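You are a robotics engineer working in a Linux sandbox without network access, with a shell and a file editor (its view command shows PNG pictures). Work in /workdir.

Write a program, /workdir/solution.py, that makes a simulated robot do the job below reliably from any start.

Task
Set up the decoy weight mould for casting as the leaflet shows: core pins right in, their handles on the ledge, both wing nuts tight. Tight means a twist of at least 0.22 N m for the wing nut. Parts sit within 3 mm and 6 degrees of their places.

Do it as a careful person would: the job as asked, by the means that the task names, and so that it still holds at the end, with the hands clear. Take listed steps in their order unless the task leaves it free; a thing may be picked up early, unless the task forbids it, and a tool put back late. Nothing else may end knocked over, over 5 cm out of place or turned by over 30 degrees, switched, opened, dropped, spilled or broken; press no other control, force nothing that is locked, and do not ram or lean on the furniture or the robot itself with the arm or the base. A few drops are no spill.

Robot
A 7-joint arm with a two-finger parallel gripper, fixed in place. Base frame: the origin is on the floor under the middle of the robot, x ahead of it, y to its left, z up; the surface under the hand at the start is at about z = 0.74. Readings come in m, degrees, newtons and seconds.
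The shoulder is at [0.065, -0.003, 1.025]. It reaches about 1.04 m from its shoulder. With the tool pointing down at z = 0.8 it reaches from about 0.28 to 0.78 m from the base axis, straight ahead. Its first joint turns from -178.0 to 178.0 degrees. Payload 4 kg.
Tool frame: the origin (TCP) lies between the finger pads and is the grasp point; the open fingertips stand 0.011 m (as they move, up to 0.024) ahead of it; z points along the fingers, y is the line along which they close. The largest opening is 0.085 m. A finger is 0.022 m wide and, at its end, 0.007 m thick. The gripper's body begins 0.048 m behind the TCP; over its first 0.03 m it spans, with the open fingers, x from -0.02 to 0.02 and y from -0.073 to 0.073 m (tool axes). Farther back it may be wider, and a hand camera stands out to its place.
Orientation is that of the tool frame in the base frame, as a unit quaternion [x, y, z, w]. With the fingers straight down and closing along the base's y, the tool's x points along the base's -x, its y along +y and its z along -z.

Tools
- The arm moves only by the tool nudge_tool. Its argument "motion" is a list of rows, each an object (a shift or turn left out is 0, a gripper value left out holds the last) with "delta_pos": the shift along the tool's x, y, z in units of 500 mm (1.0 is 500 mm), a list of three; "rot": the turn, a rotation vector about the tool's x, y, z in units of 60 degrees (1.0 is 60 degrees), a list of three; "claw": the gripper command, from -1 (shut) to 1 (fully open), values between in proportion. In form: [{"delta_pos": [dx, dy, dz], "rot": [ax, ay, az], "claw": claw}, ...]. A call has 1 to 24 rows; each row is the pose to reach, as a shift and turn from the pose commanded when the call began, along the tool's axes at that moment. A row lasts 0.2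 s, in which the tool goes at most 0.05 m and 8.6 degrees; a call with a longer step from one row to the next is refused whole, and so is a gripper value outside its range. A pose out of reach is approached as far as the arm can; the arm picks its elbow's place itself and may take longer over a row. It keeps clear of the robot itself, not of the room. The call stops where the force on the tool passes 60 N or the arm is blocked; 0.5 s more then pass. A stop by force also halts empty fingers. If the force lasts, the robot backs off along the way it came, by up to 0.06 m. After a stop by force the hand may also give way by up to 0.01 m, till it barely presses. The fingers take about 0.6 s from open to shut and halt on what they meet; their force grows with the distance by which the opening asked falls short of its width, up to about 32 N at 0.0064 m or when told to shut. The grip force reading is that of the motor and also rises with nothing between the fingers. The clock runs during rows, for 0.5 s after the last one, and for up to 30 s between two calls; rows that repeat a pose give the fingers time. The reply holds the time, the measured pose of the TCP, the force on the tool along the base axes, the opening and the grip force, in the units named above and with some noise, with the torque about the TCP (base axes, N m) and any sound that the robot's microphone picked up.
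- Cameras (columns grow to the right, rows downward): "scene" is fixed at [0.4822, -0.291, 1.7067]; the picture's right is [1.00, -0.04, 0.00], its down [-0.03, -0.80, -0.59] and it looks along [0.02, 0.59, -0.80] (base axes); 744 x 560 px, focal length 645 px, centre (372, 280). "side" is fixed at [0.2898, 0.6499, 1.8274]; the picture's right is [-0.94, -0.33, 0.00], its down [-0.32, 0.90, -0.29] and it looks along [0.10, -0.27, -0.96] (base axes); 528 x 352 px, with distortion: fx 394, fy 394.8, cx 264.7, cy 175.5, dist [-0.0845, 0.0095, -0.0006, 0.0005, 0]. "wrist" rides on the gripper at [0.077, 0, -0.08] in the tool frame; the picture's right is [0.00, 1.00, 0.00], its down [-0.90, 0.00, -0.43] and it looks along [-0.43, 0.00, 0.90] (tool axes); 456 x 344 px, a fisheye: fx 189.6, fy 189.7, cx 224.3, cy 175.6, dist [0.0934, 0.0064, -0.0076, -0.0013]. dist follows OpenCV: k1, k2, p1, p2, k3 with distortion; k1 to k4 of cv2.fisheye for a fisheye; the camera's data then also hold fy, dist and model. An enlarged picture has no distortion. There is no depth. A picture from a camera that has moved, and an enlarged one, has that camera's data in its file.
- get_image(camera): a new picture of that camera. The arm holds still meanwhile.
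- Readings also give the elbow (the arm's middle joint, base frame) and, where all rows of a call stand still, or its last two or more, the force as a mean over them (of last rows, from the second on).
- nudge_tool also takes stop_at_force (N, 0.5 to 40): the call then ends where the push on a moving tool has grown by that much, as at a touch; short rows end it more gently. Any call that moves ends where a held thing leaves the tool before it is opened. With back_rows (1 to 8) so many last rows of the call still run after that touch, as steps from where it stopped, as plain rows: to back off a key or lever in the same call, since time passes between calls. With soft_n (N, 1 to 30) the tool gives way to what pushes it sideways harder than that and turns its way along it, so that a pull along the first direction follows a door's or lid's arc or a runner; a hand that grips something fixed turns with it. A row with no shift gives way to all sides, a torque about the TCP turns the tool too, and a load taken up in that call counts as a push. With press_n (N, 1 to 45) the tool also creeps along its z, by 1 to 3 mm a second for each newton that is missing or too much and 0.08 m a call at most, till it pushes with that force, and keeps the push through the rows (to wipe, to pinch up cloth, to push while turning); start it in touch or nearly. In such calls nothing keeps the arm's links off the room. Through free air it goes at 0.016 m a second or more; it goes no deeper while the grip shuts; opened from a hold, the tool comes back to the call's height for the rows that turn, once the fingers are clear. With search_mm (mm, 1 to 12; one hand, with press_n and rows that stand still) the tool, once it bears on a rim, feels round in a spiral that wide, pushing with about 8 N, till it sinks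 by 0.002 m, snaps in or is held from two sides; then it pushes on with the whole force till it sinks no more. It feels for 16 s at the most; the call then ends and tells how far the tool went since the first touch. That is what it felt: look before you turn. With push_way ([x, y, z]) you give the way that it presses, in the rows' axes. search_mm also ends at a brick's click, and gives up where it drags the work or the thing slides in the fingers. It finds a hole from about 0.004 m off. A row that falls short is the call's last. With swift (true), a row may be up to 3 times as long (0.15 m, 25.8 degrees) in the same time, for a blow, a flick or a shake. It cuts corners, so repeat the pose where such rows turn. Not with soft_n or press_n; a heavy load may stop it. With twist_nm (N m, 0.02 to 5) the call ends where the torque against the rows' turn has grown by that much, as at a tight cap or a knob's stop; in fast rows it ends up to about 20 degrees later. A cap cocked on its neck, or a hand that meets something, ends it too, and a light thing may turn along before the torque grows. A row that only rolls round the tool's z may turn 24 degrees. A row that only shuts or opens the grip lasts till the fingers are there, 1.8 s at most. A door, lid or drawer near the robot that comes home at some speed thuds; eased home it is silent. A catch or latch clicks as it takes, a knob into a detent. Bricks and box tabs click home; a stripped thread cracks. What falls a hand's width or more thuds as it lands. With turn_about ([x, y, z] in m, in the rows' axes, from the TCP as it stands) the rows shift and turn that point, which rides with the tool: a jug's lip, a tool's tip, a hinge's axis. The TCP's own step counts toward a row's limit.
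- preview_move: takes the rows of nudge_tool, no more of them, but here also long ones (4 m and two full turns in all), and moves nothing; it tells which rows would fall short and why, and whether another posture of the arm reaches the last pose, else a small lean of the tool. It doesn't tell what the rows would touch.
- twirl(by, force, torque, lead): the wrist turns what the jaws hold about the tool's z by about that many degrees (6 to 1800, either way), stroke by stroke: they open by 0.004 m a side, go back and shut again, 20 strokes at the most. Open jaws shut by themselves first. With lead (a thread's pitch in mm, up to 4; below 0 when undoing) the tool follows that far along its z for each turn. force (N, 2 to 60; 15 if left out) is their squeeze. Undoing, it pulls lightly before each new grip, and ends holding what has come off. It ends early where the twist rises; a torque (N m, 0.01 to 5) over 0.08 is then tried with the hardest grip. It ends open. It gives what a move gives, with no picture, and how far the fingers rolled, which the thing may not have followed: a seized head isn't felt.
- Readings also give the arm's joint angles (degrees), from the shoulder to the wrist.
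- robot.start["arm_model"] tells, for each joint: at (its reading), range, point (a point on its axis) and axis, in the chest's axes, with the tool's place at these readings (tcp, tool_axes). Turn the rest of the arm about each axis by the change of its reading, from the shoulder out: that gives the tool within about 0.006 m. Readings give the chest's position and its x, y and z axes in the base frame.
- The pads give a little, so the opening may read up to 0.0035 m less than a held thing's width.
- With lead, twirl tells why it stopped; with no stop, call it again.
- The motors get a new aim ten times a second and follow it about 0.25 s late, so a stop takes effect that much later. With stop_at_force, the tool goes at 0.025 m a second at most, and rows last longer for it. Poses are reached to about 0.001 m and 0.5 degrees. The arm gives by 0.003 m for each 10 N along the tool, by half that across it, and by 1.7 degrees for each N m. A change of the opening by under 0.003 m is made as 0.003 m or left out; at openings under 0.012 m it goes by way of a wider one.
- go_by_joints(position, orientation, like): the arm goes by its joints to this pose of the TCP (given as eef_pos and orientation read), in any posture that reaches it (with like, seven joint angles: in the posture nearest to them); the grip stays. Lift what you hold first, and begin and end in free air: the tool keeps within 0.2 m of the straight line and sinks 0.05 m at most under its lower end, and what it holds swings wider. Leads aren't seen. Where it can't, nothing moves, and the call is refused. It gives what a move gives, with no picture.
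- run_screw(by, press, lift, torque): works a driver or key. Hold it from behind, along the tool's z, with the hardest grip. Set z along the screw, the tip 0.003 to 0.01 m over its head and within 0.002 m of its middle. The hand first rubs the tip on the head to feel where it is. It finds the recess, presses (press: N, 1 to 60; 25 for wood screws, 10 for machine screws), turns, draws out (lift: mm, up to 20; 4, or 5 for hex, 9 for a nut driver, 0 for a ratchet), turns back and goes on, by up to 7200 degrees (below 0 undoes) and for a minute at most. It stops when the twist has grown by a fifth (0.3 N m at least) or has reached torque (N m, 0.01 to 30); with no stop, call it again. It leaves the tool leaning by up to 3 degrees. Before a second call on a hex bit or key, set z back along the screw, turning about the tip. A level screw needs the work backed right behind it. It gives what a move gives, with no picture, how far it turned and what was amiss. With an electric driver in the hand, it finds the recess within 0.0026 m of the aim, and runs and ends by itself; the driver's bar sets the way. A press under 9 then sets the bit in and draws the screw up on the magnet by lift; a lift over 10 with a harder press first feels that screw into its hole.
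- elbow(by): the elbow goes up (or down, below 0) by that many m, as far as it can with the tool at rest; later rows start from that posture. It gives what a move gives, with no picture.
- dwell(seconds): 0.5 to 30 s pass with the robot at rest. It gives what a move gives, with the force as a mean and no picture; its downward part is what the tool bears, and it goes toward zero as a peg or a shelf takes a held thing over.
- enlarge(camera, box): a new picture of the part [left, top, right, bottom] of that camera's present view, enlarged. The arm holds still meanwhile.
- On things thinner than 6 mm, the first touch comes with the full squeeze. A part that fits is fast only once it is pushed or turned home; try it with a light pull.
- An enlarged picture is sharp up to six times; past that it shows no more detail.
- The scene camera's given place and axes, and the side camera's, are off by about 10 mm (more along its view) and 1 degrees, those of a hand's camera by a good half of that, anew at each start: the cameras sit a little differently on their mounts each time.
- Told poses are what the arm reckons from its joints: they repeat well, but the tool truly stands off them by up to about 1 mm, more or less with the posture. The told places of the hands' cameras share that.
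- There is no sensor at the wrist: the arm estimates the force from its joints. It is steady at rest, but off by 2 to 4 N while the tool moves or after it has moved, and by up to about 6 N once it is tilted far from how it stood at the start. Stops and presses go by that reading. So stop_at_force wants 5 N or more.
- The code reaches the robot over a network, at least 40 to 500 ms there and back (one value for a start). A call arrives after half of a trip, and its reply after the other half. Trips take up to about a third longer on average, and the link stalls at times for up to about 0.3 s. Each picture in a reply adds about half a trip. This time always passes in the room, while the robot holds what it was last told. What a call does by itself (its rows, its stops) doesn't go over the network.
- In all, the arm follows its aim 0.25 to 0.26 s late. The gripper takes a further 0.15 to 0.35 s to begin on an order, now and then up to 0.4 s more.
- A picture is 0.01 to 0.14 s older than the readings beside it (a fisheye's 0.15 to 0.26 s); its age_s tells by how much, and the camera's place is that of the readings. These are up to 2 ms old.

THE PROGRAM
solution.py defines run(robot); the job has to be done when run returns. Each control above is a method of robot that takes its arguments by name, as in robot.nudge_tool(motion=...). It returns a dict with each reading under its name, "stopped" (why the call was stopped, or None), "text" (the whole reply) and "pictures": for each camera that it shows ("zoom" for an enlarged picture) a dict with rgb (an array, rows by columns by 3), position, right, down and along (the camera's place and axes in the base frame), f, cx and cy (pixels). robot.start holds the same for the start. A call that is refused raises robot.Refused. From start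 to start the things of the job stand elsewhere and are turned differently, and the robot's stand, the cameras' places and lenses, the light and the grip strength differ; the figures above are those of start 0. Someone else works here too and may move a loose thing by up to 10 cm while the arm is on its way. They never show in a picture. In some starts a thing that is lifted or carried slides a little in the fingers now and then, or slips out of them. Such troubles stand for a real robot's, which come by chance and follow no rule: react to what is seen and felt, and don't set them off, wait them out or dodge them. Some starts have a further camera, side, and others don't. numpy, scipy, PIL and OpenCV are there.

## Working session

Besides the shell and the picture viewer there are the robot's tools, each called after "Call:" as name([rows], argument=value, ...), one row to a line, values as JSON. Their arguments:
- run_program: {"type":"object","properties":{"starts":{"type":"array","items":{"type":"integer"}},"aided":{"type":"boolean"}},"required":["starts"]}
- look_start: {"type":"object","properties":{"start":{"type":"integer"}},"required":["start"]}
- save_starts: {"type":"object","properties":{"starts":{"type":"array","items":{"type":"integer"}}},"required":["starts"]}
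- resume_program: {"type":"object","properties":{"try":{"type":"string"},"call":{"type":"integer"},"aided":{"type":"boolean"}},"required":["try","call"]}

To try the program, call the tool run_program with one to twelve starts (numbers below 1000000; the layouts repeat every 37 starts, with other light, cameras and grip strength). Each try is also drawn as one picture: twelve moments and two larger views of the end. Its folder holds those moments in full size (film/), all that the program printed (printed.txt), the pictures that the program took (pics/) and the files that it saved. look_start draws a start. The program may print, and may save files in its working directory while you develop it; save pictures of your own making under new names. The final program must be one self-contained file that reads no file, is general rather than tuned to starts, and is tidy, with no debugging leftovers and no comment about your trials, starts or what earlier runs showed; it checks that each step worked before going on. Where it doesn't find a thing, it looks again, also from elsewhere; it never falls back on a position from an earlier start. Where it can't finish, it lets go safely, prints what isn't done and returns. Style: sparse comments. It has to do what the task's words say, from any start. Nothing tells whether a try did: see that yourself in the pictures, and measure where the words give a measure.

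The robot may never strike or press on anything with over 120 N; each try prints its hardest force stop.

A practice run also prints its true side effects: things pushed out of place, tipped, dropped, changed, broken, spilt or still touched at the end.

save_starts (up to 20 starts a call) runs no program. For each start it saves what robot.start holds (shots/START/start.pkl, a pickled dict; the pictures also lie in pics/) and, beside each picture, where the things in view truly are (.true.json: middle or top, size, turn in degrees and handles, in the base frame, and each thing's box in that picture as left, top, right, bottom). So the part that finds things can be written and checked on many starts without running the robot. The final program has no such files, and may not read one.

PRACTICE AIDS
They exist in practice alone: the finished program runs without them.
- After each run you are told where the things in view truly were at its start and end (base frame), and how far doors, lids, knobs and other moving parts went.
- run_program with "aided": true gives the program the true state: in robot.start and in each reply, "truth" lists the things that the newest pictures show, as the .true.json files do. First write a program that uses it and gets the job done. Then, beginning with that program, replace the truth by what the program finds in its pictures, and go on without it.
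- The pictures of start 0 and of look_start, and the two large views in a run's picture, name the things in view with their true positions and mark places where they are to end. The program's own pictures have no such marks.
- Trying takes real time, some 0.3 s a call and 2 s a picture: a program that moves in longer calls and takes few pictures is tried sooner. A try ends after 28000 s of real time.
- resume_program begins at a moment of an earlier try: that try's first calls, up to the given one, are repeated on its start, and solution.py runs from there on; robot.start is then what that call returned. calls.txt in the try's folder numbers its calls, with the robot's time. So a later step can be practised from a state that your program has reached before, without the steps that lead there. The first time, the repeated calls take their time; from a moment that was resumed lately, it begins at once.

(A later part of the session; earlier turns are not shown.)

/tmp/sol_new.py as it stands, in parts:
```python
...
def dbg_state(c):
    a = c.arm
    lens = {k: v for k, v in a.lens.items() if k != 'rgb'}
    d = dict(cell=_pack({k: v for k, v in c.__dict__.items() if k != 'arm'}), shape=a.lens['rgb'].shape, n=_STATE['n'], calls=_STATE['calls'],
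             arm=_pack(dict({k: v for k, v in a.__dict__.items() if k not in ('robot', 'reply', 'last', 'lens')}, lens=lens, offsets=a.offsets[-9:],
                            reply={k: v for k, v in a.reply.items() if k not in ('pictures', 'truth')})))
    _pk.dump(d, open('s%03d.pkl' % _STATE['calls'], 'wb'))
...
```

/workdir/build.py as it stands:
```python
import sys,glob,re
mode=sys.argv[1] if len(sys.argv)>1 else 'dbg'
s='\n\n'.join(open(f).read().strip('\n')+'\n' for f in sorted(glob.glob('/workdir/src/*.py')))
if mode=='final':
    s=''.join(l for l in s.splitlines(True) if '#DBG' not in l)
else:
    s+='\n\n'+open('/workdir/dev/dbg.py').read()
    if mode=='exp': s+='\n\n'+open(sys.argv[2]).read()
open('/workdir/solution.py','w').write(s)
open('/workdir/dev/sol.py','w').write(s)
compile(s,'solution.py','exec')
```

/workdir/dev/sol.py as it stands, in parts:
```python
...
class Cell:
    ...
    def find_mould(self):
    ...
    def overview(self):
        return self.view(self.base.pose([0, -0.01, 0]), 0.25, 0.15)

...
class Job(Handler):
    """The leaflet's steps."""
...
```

```bash
cd /workdir && cat > /tmp/exp.py <<'EOF'
def run(robot):
    job = Job(robot)
    job.find_mould()
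    dbg_state(job)
    job.overview()
    dbg_state(job)
EOF
python3 build.py exp /tmp/exp.py; cat dev/tools.py | head -40
```

```text
import sys,glob,pickle; sys.path[:0]=['/workdir/dev','/workdir']
from sol import *
import sol, mont
sol._STATE['quiet']=True
def rundir(r):
    if r is None: return sorted(glob.glob('/workdir/runs/*'))[-1]
    a=str(r).split(':'); return sorted(glob.glob(f'/workdir/runs/{int(a[0]):03d}_start'+(a[1] if len(a)>1 else '*')))[0]
def loadv(r,n):
    d=pickle.load(open(f'{rundir(r)}/v{n:03d}.pkl','rb'))
    v=View(dict(rgb=cv2.imdecode(d['png'],1),f=d['f'],cx=d['c'][0]+.5,cy=d['c'][1]+.5,position=d['p0'],right=d['R0'][:,0],down=d['R0'][:,1],along=d['R0'][:,2]),d['fix']); v.d=d; v.n=n; return v
def nviews(r): return len(glob.glob(rundir(r)+'/v*.pkl'))
def dots(v,P,im=None,col=(0,255,0)):
    im=v.rgb.copy() if im is None else im
    for u in v.px(np.array(P)[:,:3]):
        if np.abs(u).max()<3000: cv2.circle(im,tuple(np.round(u*8).astype(int)),7,col,-1,cv2.LINE_AA,3)
    return im
def plane(v,O,A,B,ar,br,res=.0001,step=.005):
    a=np.arange(*ar,res); b=np.arange(*br,res)[::-1]
    P=O+a[None,:,None]*A+b[:,None,None]*B; uv=v.px(P).astype(np.float32)
    im=cv2.remap(v.rgb,uv[...,0],uv[...,1],cv2.INTER_CUBIC); im=(255*(im/255.)**.7).astype(np.uint8)
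    for t in np.arange(np.ceil(ar[0]/step),ar[1]/step):
        x=int(round((t*step-ar[0])/res)); im[::4,min(x,im.shape[1]-1)]=(0,255,255); cv2.putText(im,'%g'%round(t*step*1e3),(x+1,10),0,.35,(0,255,0))
    for t in np.arange(np.ceil(br[0]/step),br[1]/step):
        y=len(b)-1-int(round((t*step-br[0])/res)); im[y,::4]=(0,255,255); cv2.putText(im,'%g'%round(t*step*1e3),(0,y-1),0,.35,(0,255,0))
    return im
if __name__=='__main__':
    r=sys.argv[1]; ids=[]
    for a in sys.argv[3:]:
        ids+=list(range(int(a.split('-')[0]),int(a.split('-')[-1])+1))
    cols=int(sys.argv[2]); mont.mont([loadv(r,i).rgb for i in ids],'/workdir/m1.png',cols,min(456,1600//cols),labels=[str(i) for i in ids])
```

Call:
run_program(starts=[58,95,132], aided=true)

```text
start 58: the program ran to its end; ended at 34 s after 17 calls; force stops 0; side effects: none; picture: runs/053_start58/film.png
truly, at the start (base frame, m): guide pin middle [0.374, 0.58, 0.76], turned -50.0 degrees; guide pin middle [0.411, 0.34, 0.753], turned 41.0 degrees; core pin middle [0.189, 0.534, 0.748], turned 39.0 degrees; pouring cup middle [0.272, 0.678, 0.755], turned 125.0 degrees; core pin middle [0.349, 0.452, 0.748], turned 175.0 degrees; pouring cup middle [0.471, 0.449, 0.755], turned -27.0 degrees; core pin middle [0.237, 0.363, 0.748], turned 85.0 degrees; pouring cup middle [0.282, 0.515, 0.755], turned 150.0 degrees; core pin middle [0.36, 0.234, 0.748], turned -66.0 degrees; pouring cup middle [0.442, 0.181, 0.755], turned 67.0 degrees; mould top middle [0.852, 0.054, 0.751], turned -36.0 degrees; brass collar middle [0.733, 0.226, 0.744], turned -145.0 degrees; brass collar middle [0.58, 0.047, 0.744], turned 126.0 degrees; wing nut middle [0.69, 0.147, 0.75], turned -88.0 degrees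; wing nut middle [0.589, -0.031, 0.75], turned -8.0 degrees; pin block middle [0.423, 0.556, 0.746], turned -50.0 degrees
truly, at the end (base frame, m): guide pin middle [0.374, 0.58, 0.76], turned -50.0 degrees; guide pin middle [0.411, 0.34, 0.753], turned 41.0 degrees; core pin middle [0.189, 0.534, 0.748], turned 39.0 degrees; pouring cup middle [0.272, 0.678, 0.755], turned 125.0 degrees; core pin middle [0.349, 0.452, 0.748], turned 175.0 degrees; pouring cup middle [0.471, 0.449, 0.755], turned -27.0 degrees; core pin middle [0.237, 0.363, 0.748], turned 85.0 degrees; pouring cup middle [0.282, 0.515, 0.755], turned 150.0 degrees; core pin middle [0.36, 0.234, 0.748], turned -66.0 degrees; pouring cup middle [0.442, 0.181, 0.755], turned 67.0 degrees; mould top middle [0.852, 0.054, 0.751], turned -36.0 degrees; brass collar middle [0.733, 0.226, 0.744], turned -145.0 degrees; brass collar middle [0.58, 0.047, 0.744], turned 126.0 degrees; wing nut middle [0.69, 0.147, 0.75], turned -88.0 degrees; wing nut middle [0.589, -0.031, 0.75], turned -8.0 degrees; decoy weight mould leaflet middle [0.777, 0.415, 0.873], turned -56.0 degrees

start 95: the program ran to its end; ended at 36 s after 18 calls; force stops 0; side effects: none; picture: runs/053_start95/film.png
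truly, at the start (base frame, m): guide pin middle [0.374, 0.58, 0.76], turned -50.0 degrees; guide pin middle [0.411, 0.34, 0.753], turned 41.0 degrees; core pin middle [0.189, 0.534, 0.748], turned 39.0 degrees; pouring cup middle [0.272, 0.678, 0.755], turned 125.0 degrees; core pin middle [0.349, 0.452, 0.748], turned 175.0 degrees; pouring cup middle [0.471, 0.449, 0.755], turned -27.0 degrees; core pin middle [0.237, 0.363, 0.748], turned 85.0 degrees; pouring cup middle [0.282, 0.515, 0.755], turned 150.0 degrees; core pin middle [0.36, 0.234, 0.748], turned -66.0 degrees; pouring cup middle [0.442, 0.181, 0.755], turned 67.0 degrees; mould top middle [0.852, 0.054, 0.751], turned -36.0 degrees; brass collar middle [0.733, 0.226, 0.744], turned -145.0 degrees; brass collar middle [0.58, 0.047, 0.744], turned 126.0 degrees; wing nut middle [0.69, 0.147, 0.75], turned -88.0 degrees; wing nut middle [0.589, -0.031, 0.75], turned -8.0 degrees
truly, at the end (base frame, m): guide pin middle [0.374, 0.58, 0.76], turned -50.0 degrees; guide pin middle [0.411, 0.34, 0.753], turned 41.0 degrees; core pin middle [0.189, 0.534, 0.748], turned 39.0 degrees; pouring cup middle [0.272, 0.678, 0.755], turned 125.0 degrees; core pin middle [0.349, 0.452, 0.748], turned 175.0 degrees; pouring cup middle [0.471, 0.449, 0.755], turned -27.0 degrees; core pin middle [0.237, 0.363, 0.748], turned 85.0 degrees; pouring cup middle [0.282, 0.515, 0.755], turned 150.0 degrees; core pin middle [0.36, 0.234, 0.748], turned -66.0 degrees; pouring cup middle [0.442, 0.181, 0.755], turned 67.0 degrees; mould top middle [0.852, 0.054, 0.751], turned -36.0 degrees; brass collar middle [0.733, 0.226, 0.744], turned -145.0 degrees; brass collar middle [0.58, 0.047, 0.744], turned 126.0 degrees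; wing nut middle [0.69, 0.147, 0.75], turned -88.0 degrees; wing nut middle [0.589, -0.031, 0.75], turned -8.0 degrees; decoy weight mould leaflet middle [0.777, 0.415, 0.873], turned -56.0 degrees

start 132: the program ran to its end; ended at 40 s after 19 calls; force stops 0; side effects: none; picture: runs/053_start132/film.png
truly, at the start (base frame, m): guide pin middle [0.374, 0.58, 0.76], turned -50.0 degrees; guide pin middle [0.411, 0.34, 0.753], turned 41.0 degrees; core pin middle [0.189, 0.534, 0.748], turned 39.0 degrees; pouring cup middle [0.272, 0.678, 0.755], turned 125.0 degrees; core pin middle [0.349, 0.452, 0.748], turned 175.0 degrees; pouring cup middle [0.471, 0.449, 0.755], turned -27.0 degrees; core pin middle [0.237, 0.363, 0.748], turned 85.0 degrees; pouring cup middle [0.282, 0.515, 0.755], turned 150.0 degrees; core pin middle [0.36, 0.234, 0.748], turned -66.0 degrees; pouring cup middle [0.442, 0.181, 0.755], turned 67.0 degrees; mould top middle [0.852, 0.054, 0.751], turned -36.0 degrees; brass collar middle [0.733, 0.226, 0.744], turned -145.0 degrees; brass collar middle [0.58, 0.047, 0.744], turned 126.0 degrees; wing nut middle [0.69, 0.147, 0.75], turned -88.0 degrees; wing nut middle [0.589, -0.031, 0.75], turned -8.0 degrees; pin block middle [0.423, 0.556, 0.746], turned -50.0 degrees
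truly, at the end (base frame, m): guide pin middle [0.374, 0.58, 0.76], turned -50.0 degrees; guide pin middle [0.411, 0.34, 0.753], turned 41.0 degrees; core pin middle [0.189, 0.534, 0.748], turned 39.0 degrees; pouring cup middle [0.272, 0.678, 0.755], turned 125.0 degrees; core pin middle [0.349, 0.452, 0.748], turned 175.0 degrees; pouring cup middle [0.471, 0.449, 0.755], turned -27.0 degrees; core pin middle [0.237, 0.363, 0.748], turned 85.0 degrees; pouring cup middle [0.282, 0.515, 0.755], turned 150.0 degrees; core pin middle [0.36, 0.234, 0.748], turned -66.0 degrees; pouring cup middle [0.442, 0.181, 0.755], turned 67.0 degrees; mould top middle [0.852, 0.054, 0.751], turned -36.0 degrees; brass collar middle [0.733, 0.226, 0.744], turned -145.0 degrees; brass collar middle [0.58, 0.047, 0.744], turned 126.0 degrees; wing nut middle [0.69, 0.147, 0.75], turned -88.0 degrees; wing nut middle [0.589, -0.031, 0.75], turned -8.0 degrees; decoy weight mould leaflet middle [0.777, 0.415, 0.873], turned -56.0 degrees
```

```bash
cd /workdir; ls; wc -l src/*.py; cat dev/st.py; ls runs | tail -20
```

```text
base0.py
build.py
dev
m1.png
m2.png
mont.py
pics
runs
shots
solution.py
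src
start0
   120 src/a_head.py
   147 src/b_view.py
   280 src/c_things.py
   193 src/d_spot.py
   165 src/e_arm.py
    77 src/f_room.py
   343 src/g_cell.py
   379 src/h_hand.py
   314 src/i_job.py
  2018 total
from fake import *
def state(r,call):
    d=pickle.load(open(f'{rundir(r)}/s{call:03d}.pkl','rb')); return sol._restore(Job,None,d)
049_start379
049_start380
049_start382
049_start383
049_start384
049_start389
050_start383
051_start20
051_start21
051_start22
051_start23
051_start24
051_start25
051_start26
051_start27
051_start28
051_start29
053_start132
053_start58
053_start95
```

```bash
cd /workdir; cat src/g_cell.py
```

```text
class Cell:
    """The arm, and what it has seen of the bench."""

    def __init__(self, robot):
        self.arm = Arm(robot)
        self.bench = BENCH
        self.base = self.leaflet = self.grey = None
        self.things = []
        self.held, self.inside, self.squeezed = None, None, 0.0
        self.lost = self.before = None
        self.setbacks = 0
        self.spots = np.zeros((0, 3))
        self.most_strain, self.dice = STRAIN, np.random.default_rng(0)

    def solids(self, but=None):
        return [solid for thing in self.things if thing not in (but, self.held) for solid in thing.shape()]

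    def balls(self, *widths):
        """Spheres that fill the hand and what it holds."""
        balls = [hand_balls(width) for width in widths]
        if self.held is not None:
            balls += [solid.at(self.inside).balls() for solid in self.held.solids]
        return np.vstack(balls)

    def level(self, point, but=None):
        """The height of what lies under a point."""
        line = np.array([*point[:2], self.bench]) + np.arange(0, 0.05, 0.0005)[:, None] * EZ
        solids = [s for t in self.things if t is not but and isinstance(t, (Base, Block, Top)) for s in t.shape()]
        return max([self.bench] + [z for solid in solids for z in line[solid.distance(line) < 0, 2]])

    def risky(self, poses):
        """Which of the poses are over the mould or near the bench's front edge."""
        places = self.base.pose.local([pose.p for pose in poses])
        return (self.base.solids[0].distance(places * [1, 1, 0] - 0.02 * EZ) < 0.02) | (places[:, 1] < -0.23)

    def way(self, goal, width):
        """Rows to the pose by a free way. What is held goes slowly and low, and little of the way over the mould."""
        arm, solids = self.arm, self.solids()
        balls = self.balls(arm.width, arm.width if width is None else width)
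        floor, margin, step = (0.017, 0.012, 0.01) if self.held else (0.045, 0.018, 0.04)
        joint = arm.reply['joint angles'][6] * DEG
        roll = joint + wrap(attitude(arm.pose)[1] - joint)
        ends, options = [arm.pose, goal], []
        tight = clearance(ends, balls, solids) - 0.001
        for bow in (0, 0.05, -0.05, 0.1, 0.18, 0.28):
            poses = route(arm.pose, goal, roll, bow)
            above = clearance(poses, balls, [], self.bench + floor)
            poses = [pose.shifted(-z * EZ) for pose, z in zip(poses, above if self.held else np.minimum(above, 0))]
            wanted = [min(margin, *(t + 0.5 * apart(pose.p, end.p) for t, end in zip(tight, ends))) for pose in poses]
            rise = lifted(poses, balls, solids, np.array(wanted), [end.p[2] for end in ends])
            cost = np.sum(0.003 + rise + (0.05 * self.risky(poses) if self.held else 0))
            options.append((cost, [within_reach(pose.shifted(z * EZ)) for pose, z in zip(poses, rise)]))
            if not self.held and rise.max() < 0.05:
                break
        poses = min(options, key=lambda option: option[0])[1]
        dbg('travel gap', np.round([o[0] for o in options], 2), 'top', max(p.p[2] for p in poses) - self.bench)  #DBG
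        legs = [[arm.pose, poses[0]], poses, [poses[-1], goal]]
        return [pose for leg, size in zip(legs, (0.6, 1, 0.6)) if leg is poses or gap_between(*leg) > 0.002
                for pose in spaced(leg, size * step)[1:] + leg[-1:]] + [goal]

    def travel(self, goal, width=None):
        """Goes to the pose. The hand tips to or from a level pose on the spot, or the elbow would swing out."""
        for pose in filter(is_level, (self.arm.pose, goal)):
            self.move(within_reach(Pose(pose.p + 0.02 * EZ, turn(-attitude(pose)[0]) @ pose.R)))
        self.move(goal, width)

    def move(self, goal, width=None):
        arm = self.arm
        arm.mend_posture()
        for _ in range(2):
            poses = self.way(goal, width)
            if width is not None:
                arm.set_claw(width)
            arm.rows(poses)
            self.keep()
            if arm.is_at(goal):
                return
            if arm.stopped or arm.force[2] > 8:
                break
            arm.plain_posture()
        arm.raise_elbow()
        arm.rise(0.03, loaded=True)
        raise Trouble('the arm was stopped on its way')

    def keep(self):
        """Raises if what was held has left the fingers, or has turned in them."""
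        arm, thing = self.arm, self.held
        if thing is None or arm.width > max(self.squeezed - 0.005, 0.002):
            return
        arm.rows([arm.pose] * 3)
        self.squeezed = arm.width
        if arm.width < 0.002:
            self.held, self.lost = None, (getattr(thing, 'kind', type(thing)), arm.pose.p)
            self.forget(thing)
            arm.rise(0.04, rest=5)
            raise Trouble(f'a {thing.name} slipped out of the fingers')
        if not thing.caught(arm.width):
            raise Trouble(f'a {thing.name} turned in the fingers')

    def forget(self, thing):
        self.things = [other for other in self.things if other is not thing]

    def viewpoint(self, point, distance, roll=0.0):
        """A free tool pose whose camera sees the point from about straight above, or None."""
        out, solids, balls = bearing(point - SHOULDER), self.solids(), self.balls(OPEN)
        sight = CAM_AT + distance * np.array([-np.sin(12 * DEG), 0, np.cos(12 * DEG)])
        options = itertools.product((0, 6, 12, 18, 24, 32, 40, 50, 60, -10, -20), (0, 30, -30, 60, -60, 90, -90))
        for lean, extra in sorted(options, key=lambda o: abs(o[0]) + abs(o[1]) / 2):
            R = downward(out + roll + extra * DEG, lean * DEG * np.cross(heading(out), EZ))
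            pose = Pose(point - R @ sight, R)
            if (reachable(pose, REACH - 0.005) and abs(attitude(pose)[1]) < 160 * DEG
                    and clearance([pose], balls, solids, self.bench + 0.025)[0] > 0.015):
                return pose
        return None

    def view(self, point, distance, half, roll=0.0):
        for extra in (0, 0.03, 0.07):
            pose = self.viewpoint(point, distance + extra, roll)
            if pose is not None:
                self.travel(pose, OPEN)
                return self.arm.look(point, half)
        return None

    def glimpses(self):
        """Wide views in which to seek the mould: by the fixed camera, then by the hand's from high up."""
        arm = self.arm
        height, width = arm.robot.start['pictures']['scene']['rgb'].shape[:2]
        yield View(arm.picture('scene', [0, 0, width, height]))
        for angle in (20, -15, 55, -50, 0):
            out = heading(angle * DEG)
            self.travel(Pose(SHOULDER + 0.45 * out + 0.05 * EZ, downward(bearing(out), 20 * DEG * np.cross(out, EZ))))
            yield arm.look(SHOULDER * [1, 1, 0] + 0.62 * out + BENCH * EZ, 0.4)

    def find_mould(self):
        self.arm.plain_posture()
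        for view in self.glimpses():
            score, pose = spot_base(view, [0.3, 0, BENCH + FACE], 0.75, 0.005, np.arange(0, 360, 7.5) * DEG)
            dbg('base', score, pose.p)  #DBG
            if score < 0.3:
                continue
            base = self.base = Base(pose)
            base.pose, _ = fit_pose([view], base.outline, pose, [0.005, 0.005, 0, 0, 0, 0.08], (4, 3, 2, 2))
            score, foot = spot_leaflet(view, base.pose)
            foot = base.pose.inv() * foot if score > 0.2 else flat([0, 0.14, -FACE])
            self.leaflet = Leaflet(base.pose * foot)
            self.things = [base, self.leaflet]
            base.done = self.leaflet.done = True
            with suppress(Trouble):
                if self.calibrate(foot):
                    return self.find_leaflet()
        raise Trouble('the mould was not found')

    def calibrate(self, foot):
        """Finds the mould's pose and the hand camera's error from views of the mould and of the finger pads."""
        arm, base, guess, views, found = self.arm, self.base, self.base.pose, [], []
        sigma = np.array([0.005] * 3 + [0.01] * 3 + [0.05, 0.05, 0.002, 0.001, 0.001, 0.1])
        marks = base.outline(EZ)[::8, :3]

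        def misfit(x):
            for v in views:
                v.correct(x[:6])
            points = guess.nudged(x[6:])(marks)
            return np.concatenate([x / sigma] + [(v.px(points) - uv).ravel() for v, uv in zip(views, found)])

        def adopt(x):
            arm.fix, base.pose = x[:6], guess.nudged(x[6:])
            self.leaflet.pose, self.bench = base.pose * foot, base.pose.p[2] - FACE

        for distance, roll in ((0.25, 0), (0.19, -80), (0.19, 80), (0.17, 0)):
            view = self.view(base.pose.p, distance, 0.125 if views else 0.16, roll * DEG)
            if view is None:
                continue
            yaws = bearing(base.pose.R[:, 0]) + np.arange(-9, 10, 1.5) * DEG
            start = base.pose if views else spot_base(view, base.pose.p, 0.22, 0.002, yaws)[1]
            fits = [snap(view, base.outline, start.shifted(rise * EZ), [0.004, 0.004, 0.006, 0.01, 0.01, 0.02], 0.014)
                    for rise in (0, -0.007, 0.007)]
            pose, share = max(fits, key=lambda fit: fit[1])
            dbg('base view', [round(f[1], 2) for f in fits], pose.p)  #DBG
            if share > 0.5:
                views.append(view)
                found.append(view.px(pose(marks)))
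                x = least_squares(misfit, np.zeros(12), x_scale=sigma).x
                adopt(x)
            elif not views:
                return False
        if len(views) < 3:
            return False
        face = base.pose(frame(0.1, 0.021, 0, 0.01)[:, :3])
        self.grey = np.median(views[-1].sample(tones(views[-1]), views[-1].px(face)), 0)
        self.travel(self.viewpoint(base.pose([0, -0.1, 0]), 0.2) or arm.pose, 0.026)
        arm.grip(0.026)
        hand = arm.look(arm.pose([0.011, 0, 0.003]), 0.03)
        pads = placed(pads_outline(arm.width), hand.tool)
        shapes = [base.outline(base.pose.local(v.cam.p)) for v in views]

        def outlines(x):
            for v in views + [hand]:
                v.correct(x[:6])
            return [placed(s, guess.nudged(x[6:])) for s in shapes] + [pads]

        best = 0.5, x
        for rise in (0, -0.0015, 0.0015, -0.003, 0.003):
            start = x + np.r_[-rise * CAM_AXES[2], 0, 0, 0, 0, 0, rise, 0, 0, 0]
            y, _ = fit_edges(views + [hand], outlines, sigma, (6, 4, 3, 2, 2), start)
            offset, strength = hand.seek(*traced(hand, pads), 3)
            best = max(best, (np.mean((np.abs(offset) < 1.5) & (strength > 3)), y), key=lambda pair: pair[0])
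            dbg('fix', best[0], np.round(y * 1e3, 1))  #DBG
            if best[0] > 0.8:
                break
        adopt(best[1])
        return True

    def find_leaflet(self):
        view = self.view(self.leaflet.pose([0, -0.02, 0.04]), 0.3, 0.3)
        if view is not None:
            score, foot = spot_leaflet(view, self.base.pose)
            dbg('leaflet', view.n, score, foot.p, bearing(foot.R[:, 0]) / DEG, 'was', self.leaflet.pose.local(foot.p))  #DBG
            dbg_mark(view, placed(frame(0.21, 0.1485, 0, 0.01), foot * Pose(Leaflet.slant / 2, turn(60 * DEG * EX))))  #DBG
            if score > 0.3:
                self.leaflet.pose = foot

    def stations(self):
        """Points of the bench over which to look, in the order of a round that begins near the mould."""
        mould, order = self.base.pose, [self.arm.pose.p]
        points = mould([[x, y, -FACE] for y in (-0.16, 0.06, 0.28, -0.38) for x in np.arange(-2, 3) * 0.22])
        sheet = self.leaflet.pose.local(points)
        points = [p for p, q in zip(points, sheet) if 0.27 < apart(p, SHOULDER) < 1.05
                  and (q[1] < 0.02 or abs(q[0]) > Leaflet.half)]
        while points:
            points.sort(key=lambda p: apart(p, order[-1]) + 2 * max(apart(p, mould.p), 0.3)
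                        + (abs(mould.local(p)[1] + 0.05) > 0.2))
            order.append(points.pop(0))
        return order[1:]

    def loose(self, kind):
        return [thing for thing in self.things if isinstance(thing, kind) and not thing.done]

    def missing(self, kind):
        return kind.count - sum(isinstance(thing, kind) and thing.done for thing in self.things)

    def scan(self, view, middle, half):
        """Brings the list of loose things up to date from a view; gives those that it shows."""
        maps, eye, fresh = colours(view, self.grey), view.cam.p, []
        cover = fingers(view.tool, self.arm.width) + [s for thing in self.things if thing.done for s in thing.shape()]
        ground = np.maximum(maps['wood'], view.covered(cover, 0.002))
        for kind in KINDS:
            found = []
            for index in range(len(kind.rests) if self.missing(kind) else 0):
                for thing in spot(view, maps, kind, index, self.bench, middle, 1.4 * half):
                    around = view.px(arc(thing.middle(), 1.3 * kind.size + 0.012, 24)[:, :3])
                    around = around[view.inside(around)]
                    if (len(around) >= 8 and view.sample(ground, around).mean() > 0.45
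                            and not hidden(thing.middle(), eye, cover, 0.004)):
                        self.settle(thing, eye)
                        rate(thing, view, maps)
                        found.append(thing)
            for old in self.loose(kind):
                if view.inside(view.px(old.middle()), 45) and not hidden(old.middle(), eye, cover, 0.004):
                    old.score = 0
            for thing in sorted(found, key=lambda t: -t.score - 2 * LENIENCE * (t.score > CERTAIN and not t.rest)):
                twins = [t for t in self.loose(kind) if apart(t.middle(), thing.middle()) < max(0.018, 1.5 * kind.size)]
                if thing.score < DOUBTFUL or set(twins) & set(fresh) or hidden(thing.middle(), eye, cover, 0.002):
                    continue
                if kind is not Block and (thing.score > CERTAIN or not self.enough(kind)):
                    cover += thing.shape()
                if all(twin.score < thing.score for twin in twins):
                    self.things = [t for t in self.things if t not in twins] + [thing]
                    fresh.append(thing)
            least = np.inf if not self.missing(kind) else CERTAIN if self.enough(kind) else 0
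            self.things = [t for t in self.things if t not in self.loose(kind) or t.score > least]
        self.note_spots(view, maps['wood'], middle)
        dbg('scan', view.n, [(t.name, t.rest, np.round(t.parts, 2).tolist(), _err(self, t)) for t in fresh])  #DBG
        return [thing for thing in fresh if thing in self.things]

    def note_spots(self, view, wood, middle):
        """Keeps the points within easy reach where the view shows bare bench all round."""
        grid = np.array([[*(np.round(middle[:2] / 0.03) + ij) * 0.03, self.bench]
                         for ij in itertools.product(range(-5, 6), repeat=2)])
        uv = view.px(grid[:, None] + circles((0.012, 0), (0.03, 0), (0.05, 0), n=12)[:, :3])
        bare = (view.sample(wood, uv) * view.inside(uv)).mean(1) > 0.93
        handy = [p for p in grid[bare] if 0.36 < apart(p, SHOULDER) < 0.7]
        self.spots = np.unique(np.vstack([self.spots] + handy), axis=0)

    def settle(self, thing, eye):
        """Slides a thing along its line of sight onto what it lies on."""
        if isinstance(thing, (Top, Block)):
            return
        rise = self.level(thing.middle()) - self.bench
        if rise and not thing.rest and isinstance(thing, (Pin, Cup)):
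            rise -= 0.009
        sight = eye - thing.pose(thing.height * EZ)
        thing.pose = thing.pose.shifted(sight * rise / sight[2])

    def enough(self, kind):
        return sum(thing.score > CERTAIN for thing in self.loose(kind)) >= self.missing(kind)

    def survey(self):
        """Looks over the bench till all things are known."""
        for point in self.stations():
            if all(map(self.enough, KINDS)):
                return
            view = self.view(point, 0.3, 0.15)
            if view is not None:
                self.scan(view, point, 0.15)

    def overview(self):
        return self.view(self.base.pose([0, -0.01, 0]), 0.25, 0.15)

    def patch(self, kind, view, near, reach, before=None):
        """Points of the largest patch within reach of a point that looks like the kind but is no known thing, or None.

        On the mould, steel shows only as a change from a view before.
        """
        maps, steel = colours(view, self.grey), kind.colour == 'steel'
        ground = [thing for thing in self.things if thing.done and thing is not self.leaflet]
        mould = view.covered([solid for thing in ground for solid in thing.shape()], 0.003)
        mask = maps[kind.colour] > 0.5
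        if steel:
            mask = np.where(mould, before is not None and changed(view, before, self.base.pose.p[2]), mask)
        known = [self.leaflet] + [t for t in self.things if not t.done and (steel or not isinstance(t, Block))]
        known += [t for t in ground if not steel and (t.colour == kind.colour or isinstance(t, Cup))]
        mask &= ~view.covered([s for thing in known for s in thing.shape()] + fingers(view.tool, self.arm.width), 0.002)
        scale = view.f / np.linalg.norm(view.cam.p - near)
        mask = mask.astype(np.uint8)
        for step, size in ((cv2.MORPH_OPEN, 0.001), (cv2.MORPH_CLOSE, 0.005), (cv2.MORPH_OPEN, 0.003)):
            disc = cv2.getStructuringElement(cv2.MORPH_ELLIPSE, (int(size * scale) | 1,) * 2)
            mask = cv2.morphologyEx(mask, step, disc)
        count, labels, stats, centres = cv2.connectedComponentsWithStats(mask)
        bench = np.maximum(maps['wood'], mould | view.covered(self.solids(), 0.003))
        for i in sorted(range(1, count), key=lambda i: -stats[i, cv2.CC_STAT_AREA]):
            level = self.bench
            for _ in range(2):
                level = self.level(view.hit(centres[i], level + 0.008))
            points = view.hit(np.argwhere(labels == i)[::5, ::-1], level + 0.008)
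            middle = points.mean(0)
            area = stats[i, cv2.CC_STAT_AREA] * (view.cam.local(middle)[2] / view.f) ** 2
            around = view.sample(bench, view.px(arc(middle, 1.3 * kind.size + 0.02, 24)[:, :3]))
            if (kind.area / 2.5 < area < kind.area * 2.5 and apart(middle, near) < reach and around.mean() > 0.7
                    and view.inside(centres[i], 0.012 * scale)):
                dbg('patch', view.n, kind.name, round(area * 1e6), middle)  #DBG
                dbg_mark(view, points)  #DBG
                return points
        return None
```

```bash
cd /workdir; cat src/h_hand.py
```

```text
LEANS = np.array([0, 4, -4, 8, -8, 13, -13, 18, -18, 24, -22, 30, 37, 44, 52]) * DEG

# Ways to slide the mould top: held by its near end, hooked by its far side, or swung inward by shut fingers behind
# its near end. axis: the top's axis along which it is drawn. touch: where the fingertips meet it, along that axis and
# towards its near end. steps: how it may shift and turn in one row.
Slide = namedtuple('Slide', 'axis touch width cost steps')
CURVES = 0, 0.04, -0.04, 0.08, -0.08
HELD = Slide(0, (-0.075, 0), 0.07, 0, [(0.01 * heading(a), curve) for curve in CURVES for a in (0, 0.6, -0.6)])
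HOOKED = Slide(1, (0.026, 0), 0.08, 0.1, [(0.01 * EX, curve) for curve in CURVES])
SWUNG = Slide(1, (0.032, 0.08), 0, 0.5, [(0.0047 * EX, 0.067)])


def centred(hold, thing):
    """A thing's pose in the tool once the fingers have drawn it to their middle and squared it."""
    point = hold(thing.hold.point)
    if thing.round:
        axis = hold.R[:, 2]
        R = turn(swing(axis, unit(axis * [1, 0, 1]))) @ hold.R
    else:
        across = max(hold.R.T[:2], key=lambda axis: abs(axis[1]))
        R = turn(swing(across, np.sign(across[1]) * EY)) @ hold.R
    return Pose(point * [1, 0, 1] - R @ thing.hold.point, R)


class Handler(Cell):
    """Picks things up and sets them down."""

    def grips(self, thing, lean):
        """Tool poses that hold the thing where it lies, leant about the closing line with the camera upward."""
        point, width, past = thing.hold
        point, upright = thing.pose(point), abs(thing.pose.R[2, 2]) > 0.8
        if thing.round and upright:
            yaws = np.arange(0, 360, 15) * DEG
        else:
            yaws = bearing(thing.pose.R[:, thing.axis if upright else 2]) + np.array([0, np.pi])
        side = -0.0066 * np.clip(lean / (25 * DEG), -1, 1) * upright
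        low = max(point[2] - past, self.level(point, thing) + 0.001)
        anchor = np.array([*point[:2], low + (0.011 - abs(side)) * abs(np.sin(lean))])
        axes = [downward(yaw) @ turn(lean * EY) for yaw in yaws]
        return [Pose(anchor - R @ [side, 0, fingertip(width)], R) for R in axes]

    def ranked(self, poses, thing, slack, rise, roll=0.0):
        """The poses that the hand can come down to from that high, opened by slack, as (cost, index)."""
        width = thing.hold.width
        usable = [i for i, pose in enumerate(poses) if abs(attitude(pose)[1]) < 155 * DEG
                  and all(reachable(pose.shifted(z * EZ), REACH - 0.004) for z in (0, rise))
                  and not (isinstance(thing, Top) and strain(pose) > self.most_strain)]
        if not usable:
            return []
        balls, solids = np.vstack([hand_balls(width), hand_balls(width + slack)]), self.solids(thing)
        gaps = np.min([clearance([poses[i].shifted(z * EZ) for i in usable], balls, solids, self.bench - 0.006)
                       for z in np.linspace(0, rise, 4)], 0)
        lowest = clearance([poses[i] for i in usable], balls[balls[:, 3] > 0.01], [], self.bench)
        return sorted((0.002 / gap + 0.2 * (attitude(poses[i])[1] - roll) ** 2, i)
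                      for i, gap in zip(usable, np.minimum(gaps, lowest - 0.004)) if gap > 0.0005)

    def plan(self, thing, goals, rise, roll=0.0, most_lean=np.pi):
        """A grip that suits both the thing as it lies and one of the goals: the grip, its slack and the goal."""
        for lean in LEANS[np.abs(LEANS) <= most_lean]:
            grips = self.grips(thing, lean)
            for slack in (0.018, 0.011, 0.006):
                options = []
                for cost, i in self.ranked(grips, thing, slack, 0.04)[:1 if len(grips) > 2 else 2]:
                    inside = thing.pose.inv() * grips[i]
                    places = self.ranked([goal * inside for goal in goals], thing, 0.005, rise, roll)
                    options += [(cost + more, i, j) for more, j in places[:1]]
                if options:
                    cost, i, j = min(options)
                    dbg('plan', thing.name, 'lean', lean / DEG, 'slack', slack, 'cost', cost)  #DBG
                    return grips[i], slack, goals[j]
        return None

    def bare_spots(self, thing, avoid=(), ring=(0, 0.67)):
        """A few bare spots of the bench, best first, in that ring round the shoulder and clear of the points."""
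        here = thing.middle()
        gaps = clearance([Pose(p) for p in self.spots], np.array([[0, 0, 0.01, 0]]), self.solids(thing))
        costs = [apart(p, here) + apart(p, self.base.pose.p) - 4 * min(gap, 0.09) + abs(apart(p, SHOULDER) - 0.55)
                 for p, gap in zip(self.spots, gaps)]
        spots = []
        for p in self.spots[np.argsort(costs)]:
            if (ring[0] < apart(p, SHOULDER) < ring[1] and all(apart(p, q) > 0.07 for q in spots)
                    and all(apart(p, q) > 0.15 for q in avoid)):
                spots.append(p)
        return spots[:12]

    def resting_places(self, thing, spot, rest):
        pose = thing.stood if thing.rest and not rest else thing.rests[rest].pose
        out = bearing(spot - SHOULDER) - bearing(pose.R[:, 2 if rest else thing.axis])
        yaws = (-70, 70, -35, 35) if rest else range(0, 360, 15) if thing.round or thing.rest else (0, -40, 40, -80, 80)
        goals = [flat(spot, out + yaw * DEG) * pose for yaw in yaws]
        balls = np.vstack([solid.balls() for solid in thing.solids])
        return [goal for goal, gap in zip(goals, clearance(goals, balls, self.solids(thing))) if gap > 0.015]

    def shift(self, thing, above, avoid=()):
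        """Brings the thing to a bare spot, upright if it can, where it is easier to take. False if there is no way."""
        most_lean = 31 * DEG if isinstance(thing, Nut) and thing.rest else np.pi
        for rest, ring in ((0, (0.55, 0.7)), (1, (0.4, 0.57))) if thing.rest else ((0, (0, 0.67)),):
            for spot in self.bare_spots(thing, avoid, ring):
                goals = self.resting_places(thing, spot, rest)
                plan = self.plan(thing, goals, 0.03, 0, most_lean) if goals else None
                if plan is not None:
                    if self.pick(thing, above, *plan[:2]):
                        self.set_down(plan[2])
                        thing.rest = rest
                    return True
        return False

    def set_down(self, goal, deeper=0.002):
        tool = goal * self.inside.inv()
        self.travel(tool.shifted(0.017 * EZ))
        deeper = min(deeper, clearance([tool], hand_balls(self.arm.width), [], self.bench)[0])
        for force in (6, 12):
            down = self.arm.line(tool.shifted(-deeper * EZ), 0.003, stop_at_force=force)
            self.keep()
            if down or self.arm.pose.p[2] < tool.p[2] + 0.002:
                break
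        self.let_go()

    def lower_here(self):
        self.arm.rise(-0.15, 0.004, stop_at_force=6)
        self.let_go()

    def put_back(self):
        """Sets the held thing down on a bare spot, tilted as it hangs, to be looked for again."""
        arm, thing = self.arm, self.held
        thing.pose = arm.pose * self.inside
        balls = np.vstack([solid.balls() for solid in thing.solids])
        for spot in self.bare_spots(thing):
            goals = [flat(spot, yaw * DEG) * Pose([0, 0, 0], thing.pose.R) for yaw in range(0, 360, 15)]
            goals = [goal.shifted(-clearance([goal], balls, [], self.bench) * EZ) for goal in goals]
            goals = [goal for goal, gap in zip(goals, clearance(goals, balls, self.solids())) if gap > 0.015]
            ranks = self.ranked([goal * self.inside.inv() for goal in goals], thing, 0.005, 0.03)
            if ranks:
                self.set_down(goals[ranks[0][1]], 0.05)
                break
        else:
            self.lower_here()
        self.forget(thing)
        self.lost = getattr(thing, 'kind', type(thing)), thing.middle()

    def seen(self, view, thing):
        """The thing's edges, in the base frame, that the view shows."""
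        edges = placed(thing.outline(thing.pose.local(view.cam.p)), thing.pose)
        edges = edges[view.inside(view.px(edges[:, :3]), 3)]
        cover = fingers(view.tool, self.arm.width) + self.solids(thing)
        if self.held not in (None, thing):
            cover += self.held.shape()
        return unhidden(edges, view.cam.p, cover)

    def close_in(self, thing, above, pose, width):
        """Goes to the pose and fixes the thing's place from there and the view above. False if it has been moved."""
        self.travel(pose, width)
        view = self.arm.look(thing.middle(), max(0.035, 1.9 * thing.size))
        shapes = [placed(self.seen(v, thing), thing.pose.inv()) for v in (above, view)]
        turning = 0.03 if thing.rests[thing.rest].period else 0
        _, share = snap(view, lambda eye: shapes[1], thing.pose, [0.001, 0.001, 0, 0, 0, turning], 0.004)
        x, _ = fit_edges([above, view], lambda x: [placed(s, thing.pose.nudged(x)) for s in shapes],
                         [0.001, 0.001, 0.002, 0, 0, turning], (10, 8, 6, 4, 3, 2))
        dbg('standoff', view.n, thing.name, 'snap', share, 'both', np.round(x * 1e3, 2), _, _truth(self, thing))  #DBG
        if share > 0.2:
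            thing.pose = thing.pose.nudged(x)
        return share > 0.2 or thing.glints

    def pick(self, thing, above, grip, slack):
        """Takes the thing, which the view above shows. False if it is no longer there or isn't caught."""
        relative = thing.pose.inv() * grip
        return (self.close_in(thing, above, grip.shifted(0.04 * EZ), max(thing.hold.width + slack, 0.045))
                and self.take(thing, thing.pose * relative, slack, 0.02))

    def take(self, thing, grip, slack, lift):
        """Comes down from above the grip, shuts the fingers and lifts. False if the thing doesn't come along."""
        arm, width = self.arm, thing.hold.width + slack
        arm.set_claw(width)
        arm.line(grip.shifted(max(lift, 0.022) * EZ), rest=2)
        if arm.line(grip, 0.006, rest=1, stop_at_force=8) or isinstance(thing, Stray):
            low, self.inside = arm.pose, centred(arm.pose.inv() * thing.pose, thing)
            arm.grip(0)
            dbg('gripped', arm.width, 'off', np.round(grip.local(arm.pose.p) * 1e3, 2))  #DBG
            if thing.caught(arm.width):
                self.held, self.squeezed = thing, arm.width
                arm.rise(lift, 0.005, loaded=True, stop_at_force=20)
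                self.keep()
                if arm.pose.p[2] > low.p[2] + lift - 0.006:
                    return True
                self.held, self.most_strain = None, self.most_strain - 0.01 * isinstance(thing, Top)
                arm.line(low, 0.006, loaded=True)
            arm.grip(width)
        arm.rise(0.04, loaded=True)
        return False

    def gather(self, kind, patch):
        """Takes what covers the patch, however it lies, and lays it on a bare spot."""
        self.lost = kind, patch.mean(0)
        options = []
        for yaw, rise in itertools.product(np.arange(0, 180, 10) * DEG, np.arange(0, 0.03, 0.004)):
            stray = Stray(kind, patch + rise * EZ, yaw)
            for lean, slack in itertools.product(LEANS[::2], (0.02, 0.012, 0.007)):
                cost = stray.hold.width + rise + 0.02 * abs(lean) - 0.4 * slack + 0.003 * self.dice.random()
                if stray.hold.width + slack < OPEN:
                    options.append((cost, stray, lean, slack))
        for _, stray, lean, slack in sorted(options, key=lambda option: option[0]):
            grips = self.grips(stray, lean)
            for _, i in self.ranked(grips, stray, slack, 0.05):
                dbg('gather', kind.name, 'width', stray.hold.width, 'z', stray.pose.p[2] - self.bench, 'lean', lean / DEG, 'slack', slack)  #DBG
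                self.travel(grips[i].shifted(0.05 * EZ), stray.hold.width + slack)
                if self.take(stray, grips[i], slack, 0.05):
                    self.put_back()
                return
        raise Trouble(f'a {kind.name} lies where the fingers have no room')

    def examine(self, kind, point, lenience=0.0):
        """Looks at the point from close above. Gives the view, and a thing that rests squarely there or a patch."""
        half, reach = max(0.075, 2.2 * kind.size), max(0.03, 1.5 * kind.size)
        for old in self.loose(kind):
            if apart(old.middle(), point) < 0.012:
                self.forget(old)
        view = self.view(point, max(0.18, 1.6 * half), half)
        if view is None:
            return None, None, None
        for thing in self.scan(view, point, half):
            if isinstance(thing, kind) and apart(thing.middle(), point) < reach:
                if thing.score > CERTAIN + 0.05 - lenience and thing.share > kind.sure - lenience:
                    return view, thing, None
                self.forget(thing)
        return view, None, self.patch(kind, view, point, reach)

    def search(self, kind, near):
        """Looks from the point outward till all things of the kind are known. Gives the patch of one that lies awry."""
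        near = np.array([*near[:2], self.bench])
        around = sorted(self.stations(), key=lambda point: apart(point, near))
        for point in [near, None] + around:
            on_mould = point is None
            point = self.base.pose.p if on_mould else point
            view = self.overview() if on_mould else self.view(point, 0.25 if point is near else 0.3, 0.15)
            if view is None:
                continue
            leads = [t.middle() for t in self.scan(view, point, 0.15) if isinstance(t, kind) and t.score <= CERTAIN]
            before = self.before if on_mould else None
            patch = None if self.enough(kind) else self.patch(kind, view, point, 0.25, before)
            if patch is not None and on_mould and kind.colour == 'steel':
                return patch
            for lead in leads + ([] if patch is None else [patch.mean(0)]):
                patch = None if self.enough(kind) else self.examine(kind, lead, 0.03)[2]
                if patch is not None:
                    return patch
            if self.enough(kind):
                break
        return None

    def retrieve(self):
        """Finds the thing that was lost, and brings it onto the bench if it lies anywhere else."""
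        for _ in range(4):
            kind, near = self.lost
            patch = self.search(kind, near)
            if patch is None:
                break
            self.gather(kind, patch)
        if not self.loose(kind):
            raise Trouble(f'a {kind.name} was not found')
        self.lost = None

    def find(self, kind, near):
        """A loose thing of the kind, freshly seen from close above, and that view."""
        for attempt in range(6):
            if self.loose(kind):
                guess = min(self.loose(kind),
                            key=lambda t: apart(t.middle(), near) + 0.7 * bool(t.rest) - 5 * min(t.score, CERTAIN))
                view, thing, patch = self.examine(kind, guess.middle(), 0.03 * attempt)
                if thing is not None:
                    return thing, view
                if patch is not None:
                    self.gather(kind, patch)
                elif guess.score < CERTAIN and self.loose(kind):
                    continue
                near = guess.middle()
            self.lost = self.lost or (kind, near)
            near = self.lost[1]
            self.retrieve()
        raise Trouble(f'a {kind.name} could not be made out')

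    def in_hand(self):
        """Looks how the held thing sits, and takes over a slide. False if it can't be made out."""
        arm, thing = self.arm, self.held
        thing.pose = arm.pose * self.inside
        view = arm.look(thing.middle(), max(0.028, 1.9 * thing.size))
        pivot = Pose(self.inside(thing.hold.point))
        edges = placed(self.seen(view, thing), (view.tool * pivot).inv())
        sigma, fits = [0.002, 0.0005, 0.002, 0.01, 0.06, 0.01], []
        for slid in (0, 0.002, -0.002, 0.004, -0.004, 0.007, -0.008):
            start = pivot.shifted(slid * EZ)
            x, share = fit_edges([view], lambda x: [placed(edges, view.tool * start.nudged(x))], sigma,
                                 (6, 4, 3, 2) if slid else (12, 10, 8, 6, 4, 3, 2))
            fits.append((share - 0.08 * bool(slid), x + slid * np.eye(6)[2]))
        share, x = max(fits, key=lambda fit: fit[0])
        dbg('in hand', view.n, thing.name, np.round(x[:3] * 1e3, 2), np.round(x[3:] / DEG, 1), share, _truth(self, thing))  #DBG
        dbg_mark(view, placed(edges, view.tool * pivot.nudged(x)))  #DBG
        if np.linalg.norm(x[:3]) > 0.0016 or abs(x[4]) * max(thing.size, 0.015) > 0.001:
            self.inside = pivot.nudged(x * [1, 0, 1, 0, 1, 0]) * pivot.inv() * self.inside
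        thing.pose = arm.pose * self.inside
        return share > thing.sure - 0.06 - 0.025 * self.setbacks

    def let_go(self):
        """Eases off first, as opening under load gives a jolt."""
        arm, thing = self.arm, self.held
        if arm.pose.p[2] - arm.aim.p[2] > 0.002:
            arm.rows([arm.pose] * 2, loaded=True)
        thing.pose, self.held = arm.pose * self.inside, None
        arm.grip(max(arm.width, thing.hold.width) + 0.005)
        arm.rise(0.04, loaded=True)

    def slides(self, top, style):
        """Paths along which the top can be slid in that style: lists of its and the tool's pose."""
        axis, out = top.pose.R[:, style.axis], top.pose.p - SHOULDER
        start = flat(top.pose.p, bearing(axis * (axis @ out)))
        near, hook = np.copysign(1, -start.R[:, 1] @ out), style is not HELD

        def tool(pose, lean):
            point = pose([style.touch[0], near * style.touch[1], 0.006])
            yaw = bearing(point - SHOULDER if style is SWUNG else pose.R[:, 0])
            R = downward(yaw) @ turn(lean * EY)
            point += hook * (TOP_THICK - 0.006) * np.tan(lean) * heading(yaw)
            return Pose(point - R @ [-0.011, 0, fingertip(style.width if hook else Top.hold.width)], R)

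        def least(pose, leans):
            beyond = pose.R @ [0.012, 0, 0.05]
            return next((a for a in leans if reachable(tool(pose, a).shifted(beyond), REACH - 0.004)), None)

        first = least(start, np.arange(8, 60, 2) * DEG)
        for shift, angle in style.steps:
            pose, lean, path = start, first, []
            while lean is not None and len(path) < (13 if style is SWUNG else 23):
                path.append((pose * start.inv() * top.pose, tool(pose, lean)))
                pose = pose * flat(-shift, near * angle)
                lean = least(pose, [max(lean - 2 * DEG * hook, 8 * DEG), lean])
            yield path

    def draw_nearer(self, top, above):
        """Slides the top to where it can be lifted. Gives the thing that is in the way, if any, and that way."""
        def excess(grip):
            return max(np.linalg.norm(wrist_of(grip) - SHOULDER) - 0.71, strain(grip) - self.most_strain + 0.015, 0)

        def awkward(pose):
            leans = np.arange(0, 25, 6) * DEG
            return min(lean + 30 * excess(grip) for lean in leans for grip in self.grips(Top(pose), lean))

        arm, options = self.arm, []
        for style in (HELD, HOOKED, SWUNG):
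            for path in filter(None, self.slides(top, style)):
                poses, tools = zip(*path)
                gaps = {thing: np.minimum(clearance(poses, top.solids[0].balls(), thing.shape()),
                                          clearance(tools, hand_balls(style.width), thing.shape()))
                        for thing in self.things if thing is not top}
                for n in range(3, len(path) + 1, 2):
                    blocker = min(gaps, key=lambda thing: gaps[thing][1:n].min())
                    gap = gaps[blocker][1:n].min()
                    blocked = gap < min(0.01, max(gaps[blocker][0], 0.003))
                    if blocked and (blocker.done or isinstance(blocker, Block)):
                        break
                    cost = awkward(poses[n - 1]) + 0.015 * n + blocked + style.cost + 0.002 / max(gap, 0.01)
                    options.append((cost, poses[:n], tools[:n], style, blocker if blocked else None))
        if not options:
            raise Trouble('the mould top is out of reach')
        cost, poses, tools, style, blocker = min(options, key=lambda option: option[0])
        dbg('draw', cost, len(poses), style.touch, blocker and blocker.name)  #DBG
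        if blocker is not None:
            return blocker, [pose.p for pose in poses]
        far = 0 if style is HELD else -np.sign(top.pose.local(SHOULDER)[1])
        behind = tools[0].shifted(0.012 * far * top.pose.R[:, 1])
        if self.close_in(top, above, behind.shifted(0.05 * behind.R[:, 2] / behind.R[2, 2]), style.width):
            fix = top.pose * poses[0].inv()
            arm.line(fix * behind.shifted(0.05 * EZ), 0.02, rest=1)
            if arm.line(fix * behind, 0.006, stop_at_force=8):
                arm.grip(0 if style is HELD else style.width)
                arm.rows([fix * tool for tool in tools], stop_at_force=25)
                top.pose = arm.pose * tools[-1].inv() * poses[-1]
                arm.grip(style.width)
                arm.line(arm.pose.shifted(0.006 * far * top.pose.R[:, 1]), loaded=True)
            arm.rise(0.05, 0.02, loaded=True)
        return None, []
```

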